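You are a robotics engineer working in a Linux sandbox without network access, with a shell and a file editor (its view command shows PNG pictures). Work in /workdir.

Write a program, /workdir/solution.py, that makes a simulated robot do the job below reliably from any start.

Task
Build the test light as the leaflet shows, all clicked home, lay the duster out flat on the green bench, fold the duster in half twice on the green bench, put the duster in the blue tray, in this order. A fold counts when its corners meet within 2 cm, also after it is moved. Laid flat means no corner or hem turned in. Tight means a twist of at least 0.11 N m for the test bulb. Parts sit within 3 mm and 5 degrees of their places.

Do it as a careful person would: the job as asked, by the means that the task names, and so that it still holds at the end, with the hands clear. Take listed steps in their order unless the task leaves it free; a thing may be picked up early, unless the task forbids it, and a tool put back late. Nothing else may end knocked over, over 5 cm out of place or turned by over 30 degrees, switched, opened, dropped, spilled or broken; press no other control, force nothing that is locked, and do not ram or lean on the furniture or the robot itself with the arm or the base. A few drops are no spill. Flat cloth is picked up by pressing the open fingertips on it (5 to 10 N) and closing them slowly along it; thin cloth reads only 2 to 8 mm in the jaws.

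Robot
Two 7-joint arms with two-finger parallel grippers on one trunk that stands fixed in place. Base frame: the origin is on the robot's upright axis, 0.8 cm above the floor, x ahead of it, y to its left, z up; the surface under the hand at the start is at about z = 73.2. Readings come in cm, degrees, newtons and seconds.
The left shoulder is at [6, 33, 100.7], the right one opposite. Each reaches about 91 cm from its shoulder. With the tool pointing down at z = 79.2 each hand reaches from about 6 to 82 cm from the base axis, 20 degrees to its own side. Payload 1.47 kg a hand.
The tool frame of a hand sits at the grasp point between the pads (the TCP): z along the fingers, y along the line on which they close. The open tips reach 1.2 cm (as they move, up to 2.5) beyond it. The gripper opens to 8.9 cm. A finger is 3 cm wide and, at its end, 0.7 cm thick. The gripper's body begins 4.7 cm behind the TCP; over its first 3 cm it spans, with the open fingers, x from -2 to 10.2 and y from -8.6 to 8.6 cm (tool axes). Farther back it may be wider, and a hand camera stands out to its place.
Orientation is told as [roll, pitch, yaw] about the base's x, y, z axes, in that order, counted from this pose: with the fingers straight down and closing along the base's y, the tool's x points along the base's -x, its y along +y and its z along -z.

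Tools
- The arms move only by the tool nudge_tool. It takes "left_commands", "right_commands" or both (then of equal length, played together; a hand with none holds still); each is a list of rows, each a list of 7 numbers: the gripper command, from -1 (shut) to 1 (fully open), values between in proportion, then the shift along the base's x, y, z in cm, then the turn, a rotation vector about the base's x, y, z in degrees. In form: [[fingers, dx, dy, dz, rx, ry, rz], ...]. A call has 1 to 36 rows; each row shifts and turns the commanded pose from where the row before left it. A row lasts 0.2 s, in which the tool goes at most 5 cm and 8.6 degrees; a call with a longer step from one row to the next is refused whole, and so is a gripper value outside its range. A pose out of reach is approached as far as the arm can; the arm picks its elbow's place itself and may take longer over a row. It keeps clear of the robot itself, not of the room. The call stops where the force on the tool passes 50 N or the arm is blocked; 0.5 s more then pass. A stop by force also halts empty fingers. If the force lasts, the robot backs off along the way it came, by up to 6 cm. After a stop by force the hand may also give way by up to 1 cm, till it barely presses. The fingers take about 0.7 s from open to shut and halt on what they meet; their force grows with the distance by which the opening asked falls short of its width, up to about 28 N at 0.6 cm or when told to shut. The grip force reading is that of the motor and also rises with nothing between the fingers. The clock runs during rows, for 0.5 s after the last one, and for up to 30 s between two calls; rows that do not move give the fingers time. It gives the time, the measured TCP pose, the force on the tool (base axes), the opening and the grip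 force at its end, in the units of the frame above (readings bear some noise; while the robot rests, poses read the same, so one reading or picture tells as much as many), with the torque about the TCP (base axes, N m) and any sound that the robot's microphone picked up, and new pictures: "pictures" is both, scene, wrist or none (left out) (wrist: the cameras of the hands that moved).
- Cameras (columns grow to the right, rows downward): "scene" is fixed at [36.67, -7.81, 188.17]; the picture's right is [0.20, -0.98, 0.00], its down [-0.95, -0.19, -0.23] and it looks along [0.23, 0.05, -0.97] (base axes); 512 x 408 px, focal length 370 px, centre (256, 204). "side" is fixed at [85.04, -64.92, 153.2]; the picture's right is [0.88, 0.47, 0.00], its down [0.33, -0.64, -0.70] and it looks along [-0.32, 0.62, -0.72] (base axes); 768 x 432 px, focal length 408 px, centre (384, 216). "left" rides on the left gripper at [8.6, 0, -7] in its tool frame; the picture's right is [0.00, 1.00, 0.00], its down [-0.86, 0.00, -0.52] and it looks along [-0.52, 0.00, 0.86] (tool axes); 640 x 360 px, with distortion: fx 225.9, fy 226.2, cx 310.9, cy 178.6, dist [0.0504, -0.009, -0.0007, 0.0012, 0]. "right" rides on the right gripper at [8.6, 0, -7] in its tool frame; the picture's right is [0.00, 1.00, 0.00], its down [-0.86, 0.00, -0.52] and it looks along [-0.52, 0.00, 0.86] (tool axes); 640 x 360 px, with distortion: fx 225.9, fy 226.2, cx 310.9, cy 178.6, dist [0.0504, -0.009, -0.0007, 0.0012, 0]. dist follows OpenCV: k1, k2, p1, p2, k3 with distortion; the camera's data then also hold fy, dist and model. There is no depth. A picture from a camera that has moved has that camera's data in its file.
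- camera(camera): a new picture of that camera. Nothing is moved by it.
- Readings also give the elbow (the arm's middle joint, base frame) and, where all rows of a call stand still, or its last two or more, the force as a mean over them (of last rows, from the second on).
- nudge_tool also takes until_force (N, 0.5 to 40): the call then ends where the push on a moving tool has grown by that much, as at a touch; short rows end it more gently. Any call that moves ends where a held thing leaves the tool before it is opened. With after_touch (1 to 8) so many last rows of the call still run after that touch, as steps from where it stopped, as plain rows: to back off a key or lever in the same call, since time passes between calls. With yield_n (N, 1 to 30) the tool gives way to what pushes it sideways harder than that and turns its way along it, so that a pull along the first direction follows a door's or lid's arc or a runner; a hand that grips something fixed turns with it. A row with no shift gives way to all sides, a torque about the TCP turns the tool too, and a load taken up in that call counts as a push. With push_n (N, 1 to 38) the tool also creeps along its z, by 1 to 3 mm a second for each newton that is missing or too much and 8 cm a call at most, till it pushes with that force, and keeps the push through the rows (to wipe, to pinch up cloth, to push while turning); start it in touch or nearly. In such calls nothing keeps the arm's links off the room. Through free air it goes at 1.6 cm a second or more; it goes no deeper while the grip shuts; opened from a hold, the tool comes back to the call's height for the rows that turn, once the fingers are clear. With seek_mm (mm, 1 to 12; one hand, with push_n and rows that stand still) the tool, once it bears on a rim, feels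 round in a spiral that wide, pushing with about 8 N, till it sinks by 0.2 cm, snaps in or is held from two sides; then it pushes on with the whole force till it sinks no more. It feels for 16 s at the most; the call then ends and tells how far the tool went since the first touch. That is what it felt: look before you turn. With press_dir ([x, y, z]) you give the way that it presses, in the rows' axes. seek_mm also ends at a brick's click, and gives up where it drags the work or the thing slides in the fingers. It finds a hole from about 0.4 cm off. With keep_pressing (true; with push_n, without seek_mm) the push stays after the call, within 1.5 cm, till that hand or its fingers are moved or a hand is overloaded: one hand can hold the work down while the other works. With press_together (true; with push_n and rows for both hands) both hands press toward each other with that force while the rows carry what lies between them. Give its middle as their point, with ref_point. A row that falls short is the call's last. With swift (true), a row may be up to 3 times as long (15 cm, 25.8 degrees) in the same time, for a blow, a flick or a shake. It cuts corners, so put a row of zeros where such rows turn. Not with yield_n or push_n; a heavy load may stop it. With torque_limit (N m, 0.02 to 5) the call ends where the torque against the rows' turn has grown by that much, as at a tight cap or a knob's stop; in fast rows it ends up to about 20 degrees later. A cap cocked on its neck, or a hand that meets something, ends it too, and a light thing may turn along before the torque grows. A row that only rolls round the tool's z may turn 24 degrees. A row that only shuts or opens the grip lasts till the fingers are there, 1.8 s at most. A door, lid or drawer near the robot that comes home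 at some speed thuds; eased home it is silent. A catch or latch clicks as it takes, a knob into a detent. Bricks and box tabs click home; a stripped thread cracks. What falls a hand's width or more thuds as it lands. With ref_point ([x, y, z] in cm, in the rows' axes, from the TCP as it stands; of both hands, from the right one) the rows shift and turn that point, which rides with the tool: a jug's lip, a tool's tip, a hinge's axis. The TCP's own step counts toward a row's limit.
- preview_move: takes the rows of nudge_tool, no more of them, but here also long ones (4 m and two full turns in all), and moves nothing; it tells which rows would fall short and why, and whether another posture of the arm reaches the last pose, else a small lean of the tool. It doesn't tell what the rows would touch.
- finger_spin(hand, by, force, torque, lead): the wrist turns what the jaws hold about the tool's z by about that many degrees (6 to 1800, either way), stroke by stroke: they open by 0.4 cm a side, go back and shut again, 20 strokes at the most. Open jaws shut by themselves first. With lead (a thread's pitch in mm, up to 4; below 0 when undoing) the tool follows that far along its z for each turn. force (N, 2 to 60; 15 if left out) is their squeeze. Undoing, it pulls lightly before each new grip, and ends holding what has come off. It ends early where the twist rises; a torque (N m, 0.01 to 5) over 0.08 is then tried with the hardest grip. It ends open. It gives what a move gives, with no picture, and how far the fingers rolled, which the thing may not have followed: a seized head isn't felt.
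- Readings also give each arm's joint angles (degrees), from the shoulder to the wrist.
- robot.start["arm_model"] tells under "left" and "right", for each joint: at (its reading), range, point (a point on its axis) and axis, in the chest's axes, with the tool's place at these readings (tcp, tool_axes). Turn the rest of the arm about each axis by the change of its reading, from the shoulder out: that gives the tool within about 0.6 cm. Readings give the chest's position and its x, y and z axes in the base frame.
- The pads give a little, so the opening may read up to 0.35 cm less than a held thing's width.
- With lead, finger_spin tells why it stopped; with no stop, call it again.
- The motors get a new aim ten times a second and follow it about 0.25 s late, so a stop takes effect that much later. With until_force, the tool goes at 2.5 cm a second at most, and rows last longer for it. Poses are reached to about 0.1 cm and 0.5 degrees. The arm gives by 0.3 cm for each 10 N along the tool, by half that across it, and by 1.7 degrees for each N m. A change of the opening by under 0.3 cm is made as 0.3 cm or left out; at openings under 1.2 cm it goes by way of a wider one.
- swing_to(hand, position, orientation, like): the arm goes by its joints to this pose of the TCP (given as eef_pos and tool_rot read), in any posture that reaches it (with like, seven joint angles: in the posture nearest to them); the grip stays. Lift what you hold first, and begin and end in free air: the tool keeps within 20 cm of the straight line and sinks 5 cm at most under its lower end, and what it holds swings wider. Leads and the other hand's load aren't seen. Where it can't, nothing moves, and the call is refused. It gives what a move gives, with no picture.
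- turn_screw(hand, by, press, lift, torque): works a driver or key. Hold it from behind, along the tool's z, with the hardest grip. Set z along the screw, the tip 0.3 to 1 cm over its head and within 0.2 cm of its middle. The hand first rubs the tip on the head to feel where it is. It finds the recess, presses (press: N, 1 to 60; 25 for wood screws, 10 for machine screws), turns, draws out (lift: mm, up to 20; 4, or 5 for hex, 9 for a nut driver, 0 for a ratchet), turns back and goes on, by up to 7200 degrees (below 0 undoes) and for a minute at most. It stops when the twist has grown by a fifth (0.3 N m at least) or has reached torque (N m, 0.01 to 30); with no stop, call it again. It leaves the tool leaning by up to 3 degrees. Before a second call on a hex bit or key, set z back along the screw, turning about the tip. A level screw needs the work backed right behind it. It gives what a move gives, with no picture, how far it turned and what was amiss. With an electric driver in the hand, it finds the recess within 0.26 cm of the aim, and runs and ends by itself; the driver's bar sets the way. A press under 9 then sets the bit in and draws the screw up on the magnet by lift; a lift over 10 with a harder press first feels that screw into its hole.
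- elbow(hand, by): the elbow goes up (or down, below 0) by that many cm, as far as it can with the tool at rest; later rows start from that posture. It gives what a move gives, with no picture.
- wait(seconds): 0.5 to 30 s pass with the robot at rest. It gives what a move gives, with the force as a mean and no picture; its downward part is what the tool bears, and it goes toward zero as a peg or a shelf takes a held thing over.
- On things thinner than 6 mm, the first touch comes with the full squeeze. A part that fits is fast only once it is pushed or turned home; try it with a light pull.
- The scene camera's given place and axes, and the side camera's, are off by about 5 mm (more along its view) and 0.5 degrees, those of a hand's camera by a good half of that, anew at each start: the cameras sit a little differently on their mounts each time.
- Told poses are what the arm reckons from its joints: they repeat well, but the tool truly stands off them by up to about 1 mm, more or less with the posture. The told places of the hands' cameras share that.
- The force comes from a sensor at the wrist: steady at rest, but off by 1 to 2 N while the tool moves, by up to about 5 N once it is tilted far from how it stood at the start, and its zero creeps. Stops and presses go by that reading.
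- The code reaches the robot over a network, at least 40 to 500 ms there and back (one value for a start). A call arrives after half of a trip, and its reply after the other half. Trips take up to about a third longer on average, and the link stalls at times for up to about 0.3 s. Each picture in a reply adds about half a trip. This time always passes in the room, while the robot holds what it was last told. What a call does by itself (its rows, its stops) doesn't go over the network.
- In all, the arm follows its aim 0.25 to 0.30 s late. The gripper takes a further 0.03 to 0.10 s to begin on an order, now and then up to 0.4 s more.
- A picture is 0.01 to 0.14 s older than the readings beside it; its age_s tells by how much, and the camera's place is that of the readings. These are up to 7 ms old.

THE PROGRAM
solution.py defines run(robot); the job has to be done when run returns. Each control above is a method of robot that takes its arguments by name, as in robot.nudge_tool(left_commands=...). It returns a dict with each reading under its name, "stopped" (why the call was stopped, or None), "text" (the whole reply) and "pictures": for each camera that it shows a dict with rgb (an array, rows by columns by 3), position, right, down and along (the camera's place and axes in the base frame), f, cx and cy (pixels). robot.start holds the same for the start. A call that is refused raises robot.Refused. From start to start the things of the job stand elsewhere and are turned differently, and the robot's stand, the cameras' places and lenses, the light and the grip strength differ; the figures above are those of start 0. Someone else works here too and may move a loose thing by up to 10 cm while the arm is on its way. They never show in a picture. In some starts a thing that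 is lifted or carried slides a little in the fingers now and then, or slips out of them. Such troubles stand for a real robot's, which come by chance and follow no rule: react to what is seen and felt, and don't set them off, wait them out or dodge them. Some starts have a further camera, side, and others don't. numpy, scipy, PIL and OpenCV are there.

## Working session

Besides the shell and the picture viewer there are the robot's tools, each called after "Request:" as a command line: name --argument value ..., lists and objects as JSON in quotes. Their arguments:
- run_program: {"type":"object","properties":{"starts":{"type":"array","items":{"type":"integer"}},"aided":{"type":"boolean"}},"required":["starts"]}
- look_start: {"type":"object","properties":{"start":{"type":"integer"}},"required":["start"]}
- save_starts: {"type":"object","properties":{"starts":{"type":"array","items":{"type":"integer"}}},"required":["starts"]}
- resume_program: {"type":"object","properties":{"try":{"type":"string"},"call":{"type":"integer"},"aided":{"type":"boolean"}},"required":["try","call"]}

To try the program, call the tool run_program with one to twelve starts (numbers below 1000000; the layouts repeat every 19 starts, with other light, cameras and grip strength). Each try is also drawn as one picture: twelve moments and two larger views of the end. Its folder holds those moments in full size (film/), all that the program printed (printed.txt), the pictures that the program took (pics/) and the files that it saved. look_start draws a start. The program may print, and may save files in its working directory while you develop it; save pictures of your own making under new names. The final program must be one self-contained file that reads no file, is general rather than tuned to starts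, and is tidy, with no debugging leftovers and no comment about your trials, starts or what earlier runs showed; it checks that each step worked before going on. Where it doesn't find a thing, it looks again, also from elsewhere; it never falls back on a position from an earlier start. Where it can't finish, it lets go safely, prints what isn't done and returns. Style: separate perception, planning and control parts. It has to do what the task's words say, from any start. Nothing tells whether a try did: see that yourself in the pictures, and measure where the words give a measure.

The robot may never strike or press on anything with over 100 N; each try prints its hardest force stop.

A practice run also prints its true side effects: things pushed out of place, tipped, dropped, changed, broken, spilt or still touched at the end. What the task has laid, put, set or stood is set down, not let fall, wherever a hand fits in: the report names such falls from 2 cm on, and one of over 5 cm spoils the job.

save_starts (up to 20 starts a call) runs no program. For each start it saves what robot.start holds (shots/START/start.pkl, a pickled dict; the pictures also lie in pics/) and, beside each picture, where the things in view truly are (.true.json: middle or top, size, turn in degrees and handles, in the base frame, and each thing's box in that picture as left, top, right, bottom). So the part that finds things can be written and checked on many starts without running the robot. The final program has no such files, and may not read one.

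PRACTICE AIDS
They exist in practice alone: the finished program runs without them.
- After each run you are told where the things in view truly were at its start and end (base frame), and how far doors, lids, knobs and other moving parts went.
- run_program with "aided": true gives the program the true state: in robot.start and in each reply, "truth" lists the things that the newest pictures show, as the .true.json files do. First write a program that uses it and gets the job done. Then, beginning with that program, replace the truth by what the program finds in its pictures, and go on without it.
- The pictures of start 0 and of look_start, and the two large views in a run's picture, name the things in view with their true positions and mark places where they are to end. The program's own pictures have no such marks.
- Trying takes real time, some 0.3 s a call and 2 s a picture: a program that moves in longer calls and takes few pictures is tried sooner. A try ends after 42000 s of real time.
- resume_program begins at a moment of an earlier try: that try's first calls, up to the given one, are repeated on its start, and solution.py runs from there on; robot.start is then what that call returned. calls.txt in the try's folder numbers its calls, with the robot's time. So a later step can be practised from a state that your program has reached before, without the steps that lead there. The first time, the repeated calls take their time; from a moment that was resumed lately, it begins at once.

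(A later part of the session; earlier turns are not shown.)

View /workdir/view/a.png

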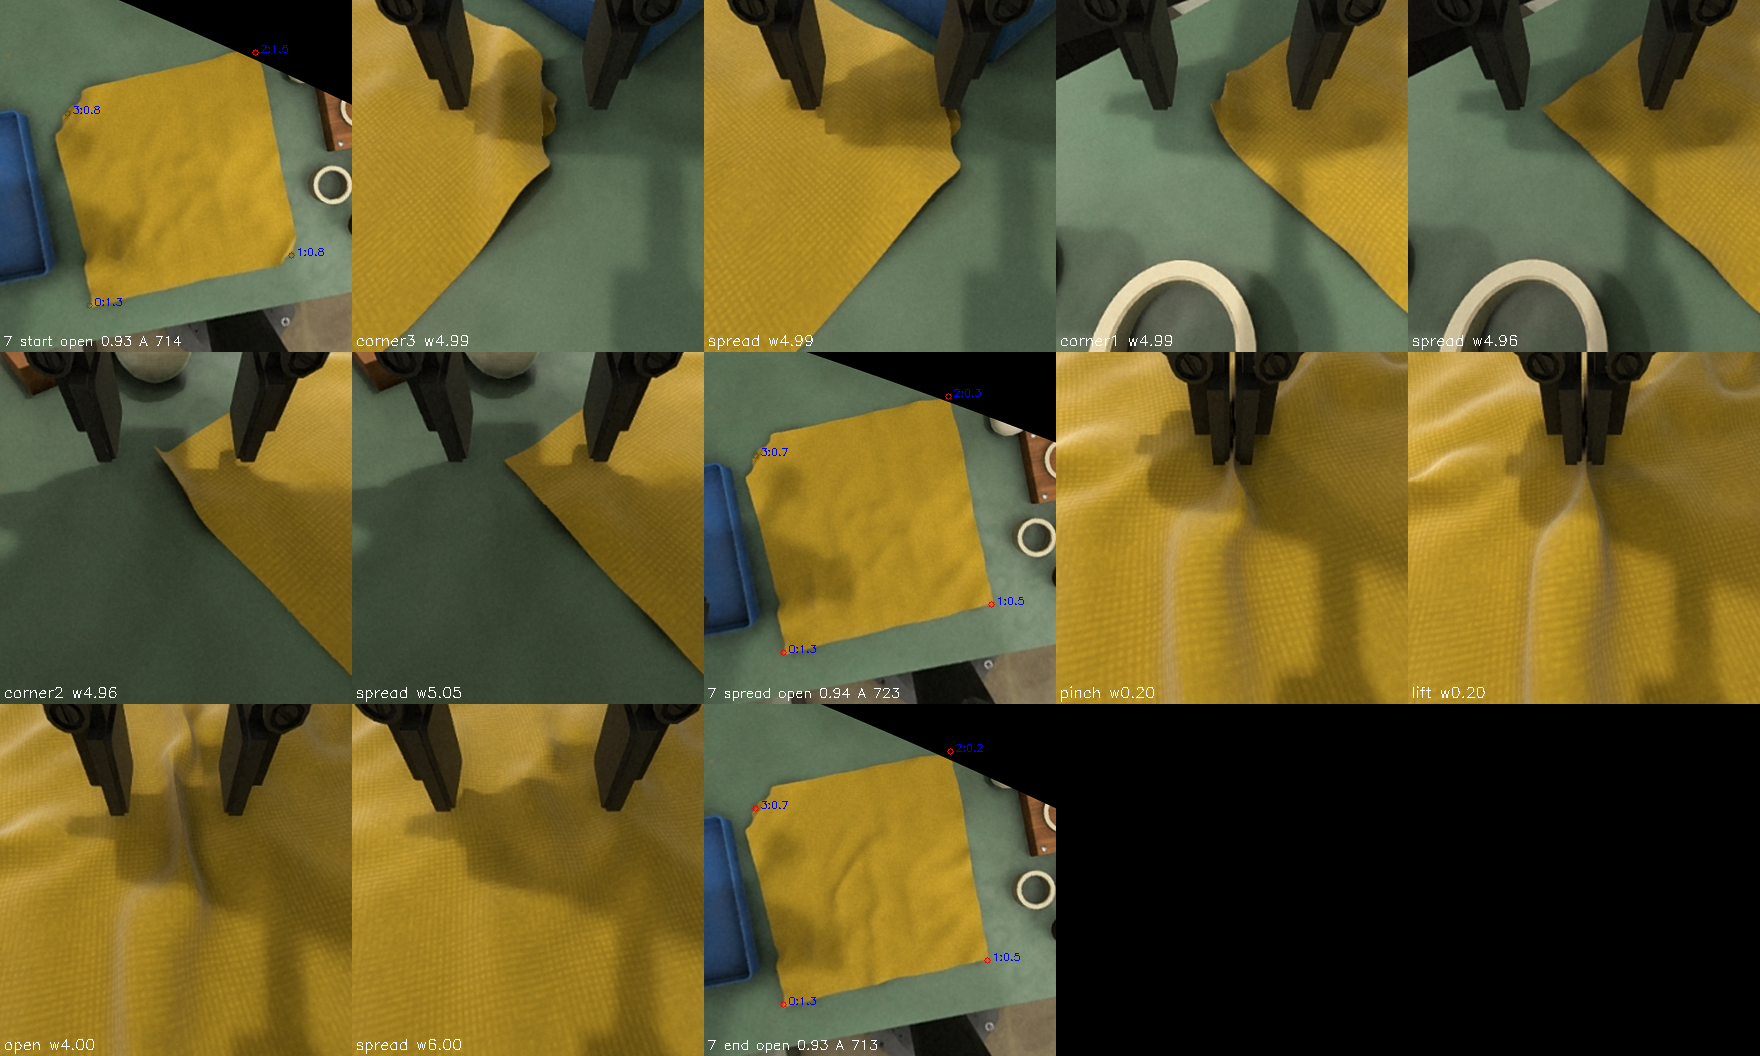

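```bash
cd /workdir && cat >> dev/cl0.py <<'E'
    def side(s,ctr,tag=''):
        r=s.r.camera(camera='right'); s.upd(r); p=r['pictures']['right']; u,v=proj(p,np.r_[ctr,s.z+3]); im=cv2.getRectSubPix(p['rgb'][...,::-1].copy(),(260,260),(float(u),float(v)))[::-1,::-1]
        im=cv2.resize(im,(352,352),interpolation=cv2.INTER_CUBIC)
        cv2.putText(im,tag,(3,345),0,0.5,(255,255,255),1)
        cv2.imwrite('top%02d.png'%s.n,im); s.n+=1; log('side',tag,s.T['duster']['own_corners'])
    def watch(s,ctr):
        d=unit(ctr-[25,-20]); R=ori(ang(-d),d*35); s.go('right',np.r_[ctr-d*33,s.z+24]-R@[8.56,0,-7],R)
E
sed -i "s/pictures='wrist',swift=True,step=10/pictures='wrist',step=4.9/; s/\],swift=True,step=9)/],step=4.9)/" dev/cl0.py
cat dev/base0.py dev/kin0.py dev/cl0.py > solution.py; cat >> solution.py <<'E'
def run(robot):
    c=C(robot); h='left'
    c.upd(robot.camera(camera='left'))
    K=c.corners()[:,:2]; ctr=K.mean(0); c.watch(ctr)
    a=(K[1]+K[2])/2; d=unit(K[0]-K[1]); b=a+d*28
    g=a+d*0.9
    c.pinch(h,g,ori(c.az_for(h,g,d)),w=2.6); c.snap(h,'pinch')
    for f,z in ((0.1,3),(0.3,6),(0.5,7),(0.7,6),(0.9,3),(1.0,1.2)):
        c.go(h,[*(a+(b-a)*f),c.z+2.5+z],step=2.5); c.side(ctr,'f%.1f'%f)
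    c.snap(h,'end'); c.go(h,w=3); c.go(h,c.pose(h)[0]+[0,0,3]);c.snap(h,'open')
    c.go(h,c.pose(h)[0]+[0,0,8])
    c.survey(ctr,'end')
E
```

```text
(no output)
```

Request:
resume_program --try "007_start7" --call 79 --aided true

```text
start 7: the program ran to its end; ended at 183 s after 24 calls; force stops 0; side effects: none; picture: runs/008_start7/film.png
truly, at the start (base frame, cm): skirt ring middle [37.2, 1.5, 74.5], turned 119.0 degrees; bulb holder middle [36.5, -6.6, 75.6], turned 66.0 degrees; test bulb middle [56.5, -0.3, 75.5], turned -125.0 degrees; switch module middle [43.1, -7.6, 74.8], turned 42.0 degrees; fuse bridge middle [68.3, -15.0, 74.3], turned 59.0 degrees; pilot neon middle [60.3, -22.5, 74.3], turned -152.0 degrees; probe terminal middle [60.8, -13.8, 74.3], turned -110.0 degrees; duster middle [45.6, 19.7, 75.5], its own corners [[35.0, 22.8, 73.7], [42.5, 15.8, 73.7], [50.0, 7.5, 74.9], [48.8, 27.8, 73.8]], 32% lying open; green bench top [67.4, -26.0, 73.6], turned -79.0 degrees; blue tray top [39.1, 43.4, 74.0], turned -79.0 degrees; solder reel middle [56.4, -40.3, 77.9], turned -79.0 degrees; folded beige shorts middle [53.7, -43.4, 76.0], turned -78.0 degrees; folded beige shorts middle [52.1, -45.2, 74.4], turned -81.0 degrees; red tape middle [51.6, -49.8, 77.8], turned -79.0 degrees; dish middle [75.7, -42.7, 74.7], turned -79.0 degrees; blue tray middle [39.1, 43.4, 75.0], turned -79.0 degrees
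truly, at the end (base frame, cm): skirt ring middle [41.6, -2.1, 74.5], turned 137.0 degrees; bulb holder middle [36.5, -6.6, 75.6], turned 66.0 degrees; test bulb middle [56.5, -0.3, 75.5], turned -125.0 degrees; switch module middle [43.1, -7.6, 74.8], turned 42.0 degrees; fuse bridge middle [68.3, -15.0, 74.3], turned 59.0 degrees; pilot neon middle [60.3, -22.5, 74.3], turned -152.0 degrees; probe terminal middle [60.8, -13.8, 74.3], turned -110.0 degrees; duster middle [41.0, 26.6, 74.4], its own corners [[27.3, 31.9, 74.9], [37.9, 21.8, 76.2], [48.1, 29.1, 73.8], [52.1, 32.0, 74.3]], 44% lying open; green bench top [67.4, -26.0, 73.6], turned -79.0 degrees; blue tray top [38.6, 45.7, 74.0], turned -80.0 degrees; blue tray middle [38.6, 45.7, 75.0], turned -80.0 degrees
```

```bash
cd /workdir; python3 dev/tops.py 008 1; cut -c1-150 runs/008_start7/log.txt | grep -v snap
```

```text
 120 pinch 165.4 0.17 [ 0.2 -0.   2.6] [0.1, 0.5, 5.5] None
 127 side f0.1 [[27.4, 28.5, 74.9], [33.9, 2.4, 74.0], [58.0, 7.5, 76.0], [52.0, 31.7, 74.4]]
 135 side f0.3 [[27.3, 28.6, 74.9], [37.7, 4.9, 74.0], [50.6, 20.5, 73.8], [52.0, 31.7, 74.4]]
 141 side f0.5 [[27.3, 28.6, 74.9], [40.3, 10.6, 73.8], [49.7, 24.2, 73.7], [52.0, 31.7, 74.4]]
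 148 side f0.7 [[27.3, 28.8, 74.9], [39.6, 14.7, 74.6], [49.3, 26.8, 73.8], [52.0, 31.7, 74.4]]
 155 side f0.9 [[27.3, 29.2, 74.9], [38.8, 19.6, 76.6], [48.5, 28.0, 73.8], [52.0, 31.7, 74.3]]
 162 side f1.0 [[27.3, 31.7, 74.9], [38.1, 22.0, 76.0], [48.1, 29.1, 73.8], [52.1, 32.0, 74.3]]
 172 survey end 182.5 0.44 76.5 [[27.3, 31.9, 74.9], [37.9, 21.8, 76.2], [48.1, 29.1, 73.8], [52.1, 32.0, 74.3]]
```

View /workdir/view/a.png

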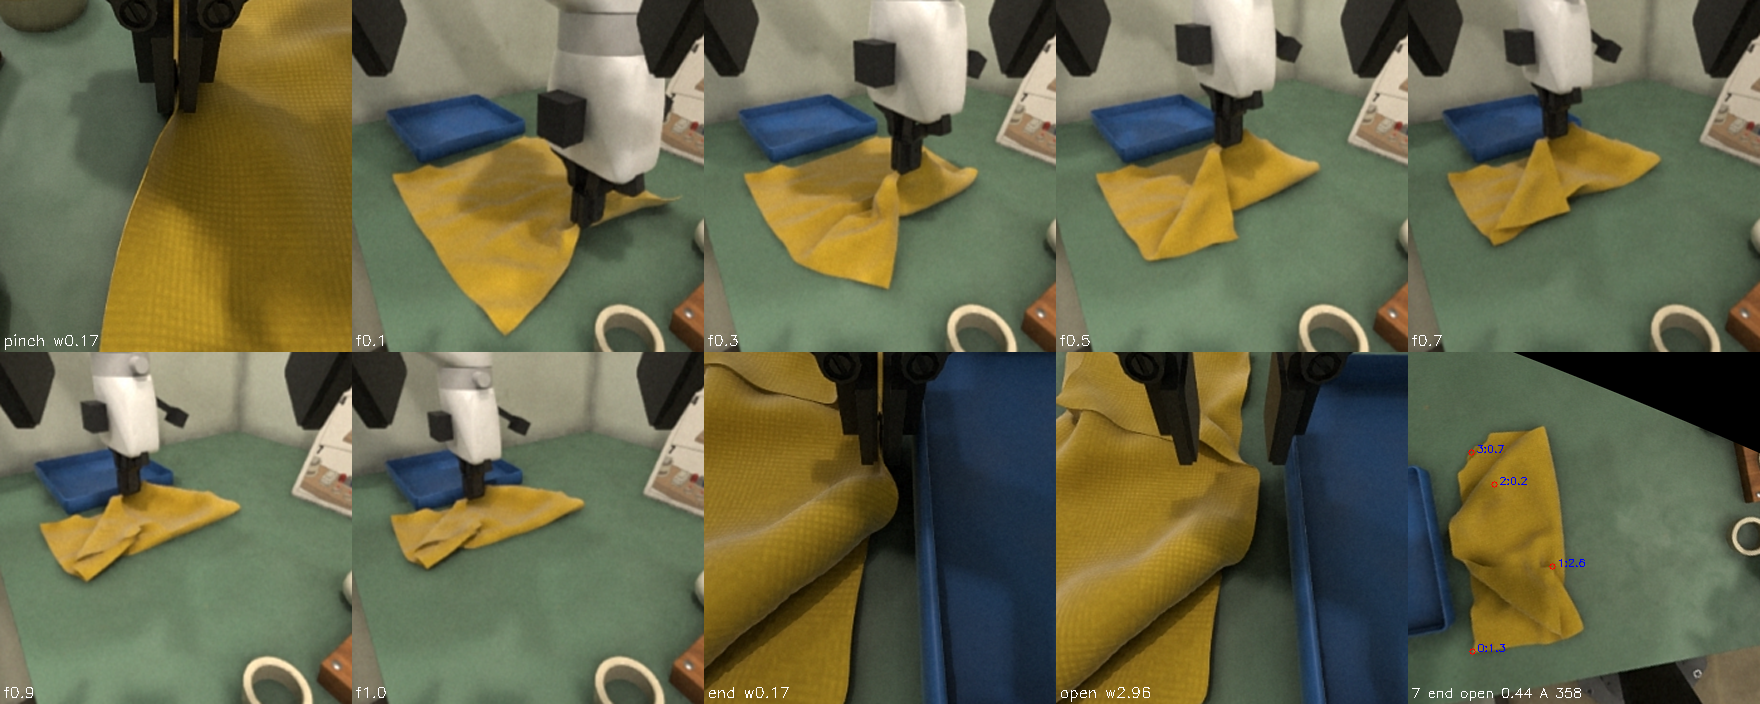

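```bash
cd /workdir && cat >> dev/cl0.py <<'E'
    def tip(s,p,z,R,w=0.2): return np.r_[p,s.z+z]-R[:,2]*tipz(w)
E
cat dev/base0.py dev/kin0.py dev/cl0.py > solution.py; cat >> solution.py <<'E'
def run(robot):
    c=C(robot); h='left'
    c.upd(robot.camera(camera='left'))
    K=c.corners()[:,:2]; ctr=K.mean(0); c.watch(ctr)
    a=(K[1]+K[2])/2; d=unit(K[0]-K[1]); b=a+d*27
    g=a+d*0.9; az=c.az_for(h,g,d)
    c.pinch(h,g,ori(az),w=2.6)
    for f,z,t in ((0.07,1.5,30),(0.15,2.5,50),(0.3,3.5,50),(0.5,4,50),(0.7,4,50),(0.85,3,50),(0.95,1.5,50)):
        R=ori(az,-d*t)
        c.go(h,c.tip(a+(b-a)*f,z,R),R,step=2.5); c.side(ctr,'f%.1f'%f)
    c.go(h,w=1.6); c.go(h,c.pose(h)[0]-R[:,2]*4);c.side(ctr,'open')
    c.go(h,c.pose(h)[0]+[0,0,8])
    c.survey(ctr,'end')
    for i,j,F in ((2,3,2),(1,0,5)):
        K=c.corners()[:,:2]; e=K[j]-K[i]; g=K[i]-unit(e)*2.5
        c.go(h,[*g,c.z+10],ori(c.az_for(h,g,e)),0); c.go(h,[*g,c.z+3.2]); c.spread(h,0,0,1,push=F); c.snap(h,'down')
        c.s=robot.nudge_tool(left_commands=[[-1,*(unit(e)*0.4),0,0,0,0]]*8,push_n=F); c.snap(h,'slid')
        c.go(h,c.pose(h)[0]+[0,0,8])
    c.survey(ctr,'end')
E
```

```text
(no output)
```

Request:
resume_program --try "007_start7" --call 79 --aided true

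```text
start 7: the program ran to its end; ended at 208 s after 39 calls; force stops 1, the hardest at 53 N; side effects: none; picture: runs/009_start7/film.png
truly, at the start (base frame, cm): skirt ring middle [37.2, 1.5, 74.5], turned 119.0 degrees; bulb holder middle [36.5, -6.6, 75.6], turned 66.0 degrees; test bulb middle [56.5, -0.3, 75.5], turned -125.0 degrees; switch module middle [43.1, -7.6, 74.8], turned 42.0 degrees; fuse bridge middle [68.3, -15.0, 74.3], turned 59.0 degrees; pilot neon middle [60.3, -22.5, 74.3], turned -152.0 degrees; probe terminal middle [60.8, -13.8, 74.3], turned -110.0 degrees; duster middle [45.6, 19.7, 75.5], its own corners [[35.0, 22.8, 73.7], [42.5, 15.8, 73.7], [50.0, 7.5, 74.9], [48.8, 27.8, 73.8]], 32% lying open; green bench top [67.4, -26.0, 73.6], turned -79.0 degrees; blue tray top [39.1, 43.4, 74.0], turned -79.0 degrees; solder reel middle [56.4, -40.3, 77.9], turned -79.0 degrees; folded beige shorts middle [53.7, -43.4, 76.0], turned -78.0 degrees; folded beige shorts middle [52.1, -45.2, 74.4], turned -81.0 degrees; red tape middle [51.6, -49.8, 77.8], turned -79.0 degrees; dish middle [75.7, -42.7, 74.7], turned -79.0 degrees; blue tray middle [39.1, 43.4, 75.0], turned -79.0 degrees
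truly, at the end (base frame, cm): skirt ring middle [41.6, -2.1, 74.5], turned 137.0 degrees; bulb holder middle [36.5, -6.6, 75.6], turned 66.0 degrees; test bulb middle [56.8, -1.0, 75.5], turned -116.0 degrees; switch module middle [43.1, -7.6, 74.8], turned 42.0 degrees; fuse bridge middle [68.3, -15.0, 74.3], turned 59.0 degrees; pilot neon middle [60.3, -22.5, 74.3], turned -152.0 degrees; probe terminal middle [60.8, -13.8, 74.3], turned -110.0 degrees; duster middle [42.6, 16.1, 73.8], its own corners [[27.7, 27.8, 74.9], [31.3, 1.3, 74.1], [57.5, 4.0, 73.8], [52.5, 29.2, 74.4]], 94% lying open; green bench top [67.4, -26.0, 73.6], turned -79.0 degrees; blue tray top [39.1, 43.4, 74.0], turned -79.0 degrees; blue tray middle [39.1, 43.4, 75.0], turned -79.0 degrees
```

```bash
cd /workdir; python3 dev/tops.py 009 1; cut -c1-150 runs/009_start7/log.txt
```

```text
  20 pinch 165.4 0.17 [ 0.2 -0.   2.6] [0.1, 0.5, 5.5] None
  28 side f0.1 [[27.4, 28.5, 74.9], [33.3, 2.5, 74.1], [58.1, 7.3, 75.3], [52.0, 31.7, 74.4]]
  38 STOP stopped in row 3 (left hand): the arm was blocked (forearm on something outside); the commanded pose is now the measured one
  40 side f0.1 [[27.4, 28.7, 74.9], [32.8, 2.5, 74.1], [57.9, 6.9, 75.3], [52.1, 31.4, 74.4]]
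  49 STOP stopped in row 2 (left hand): the arm was blocked (forearm on something outside); the commanded pose is now the measured one
  51 side f0.3 [[27.4, 28.7, 74.9], [32.6, 2.3, 74.1], [57.7, 6.0, 75.0], [52.3, 30.7, 74.4]]
  61 STOP stopped in row 2 (left hand): the arm was blocked (forearm on something outside); the commanded pose is now the measured one
  62 side f0.5 [[27.5, 28.3, 74.9], [32.6, 1.8, 74.1], [57.7, 5.4, 75.0], [52.3, 30.2, 74.4]]
  72 STOP stopped in row 3 (left hand): the arm was blocked (forearm on something outside); the commanded pose is now the measured one
  73 side f0.7 [[27.6, 28.0, 74.9], [32.7, 1.5, 74.1], [57.7, 5.1, 75.2], [52.4, 29.7, 74.4]]
  83 STOP stopped in row 3 (left hand): the arm was blocked (forearm on something outside); the commanded pose is now the measured one
  85 side f0.8 [[27.6, 27.9, 74.9], [32.7, 1.4, 74.1], [57.6, 4.9, 75.3], [52.4, 29.5, 74.4]]
  94 STOP stopped in row 3 (left hand): the arm was blocked (forearm on something outside); the commanded pose is now the measured one
  96 side f0.9 [[27.7, 27.8, 74.9], [32.6, 1.3, 74.1], [57.5, 4.7, 75.4], [52.5, 29.2, 74.4]]
 101 STOP stopped in row 1 (left hand): the arm was blocked (forearm on something outside); the commanded pose is now the measured one
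 102 side open [[27.7, 27.8, 74.9], [31.3, 1.3, 74.1], [57.5, 4.0, 73.8], [52.5, 29.2, 74.4]]
 105 STOP stopped in row 2 (left hand): the arm was blocked (forearm on something outside); the commanded pose is now the measured one
 105 survey end 187.7 0.94 74.9 [[27.7, 27.8, 74.9], [31.3, 1.3, 74.1], [57.5, 4.0, 73.8], [52.5, 29.2, 74.4]]
 108 STOP stopped in row 2 (left hand): the force on the tool passed its limit at 53 N (the readings are from after the stop); the commanded pose is n
 110 spread 0.0 6.780000000000001 [0.1, -0.1, 0.6] stopped in row 4 (left hand): the held thing left the tool; the commanded pose is now the measured 
 111 snap down 0.94 [[27.7, 27.8, 74.9], [31.3, 1.3, 74.1], [57.5, 4.0, 73.8], [52.5, 29.2, 74.4]]
 114 snap slid 0.94 [[27.7, 27.8, 74.9], [31.3, 1.3, 74.1], [57.5, 4.0, 73.8], [52.5, 29.2, 74.4]]
 120 spread 0.0 11.27000000000001 [9.8, 8.5, 4.8] None
 121 snap down 0.94 [[27.7, 27.8, 74.9], [31.3, 1.3, 74.1], [57.5, 4.0, 73.8], [52.5, 29.2, 74.4]]
 124 snap slid 0.94 [[27.7, 27.8, 74.9], [31.3, 1.3, 74.1], [57.5, 4.0, 73.8], [52.5, 29.2, 74.4]]
 127 survey end 208.1 0.94 74.9 [[27.7, 27.8, 74.9], [31.3, 1.3, 74.1], [57.5, 4.0, 73.8], [52.5, 29.2, 74.4]]
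```

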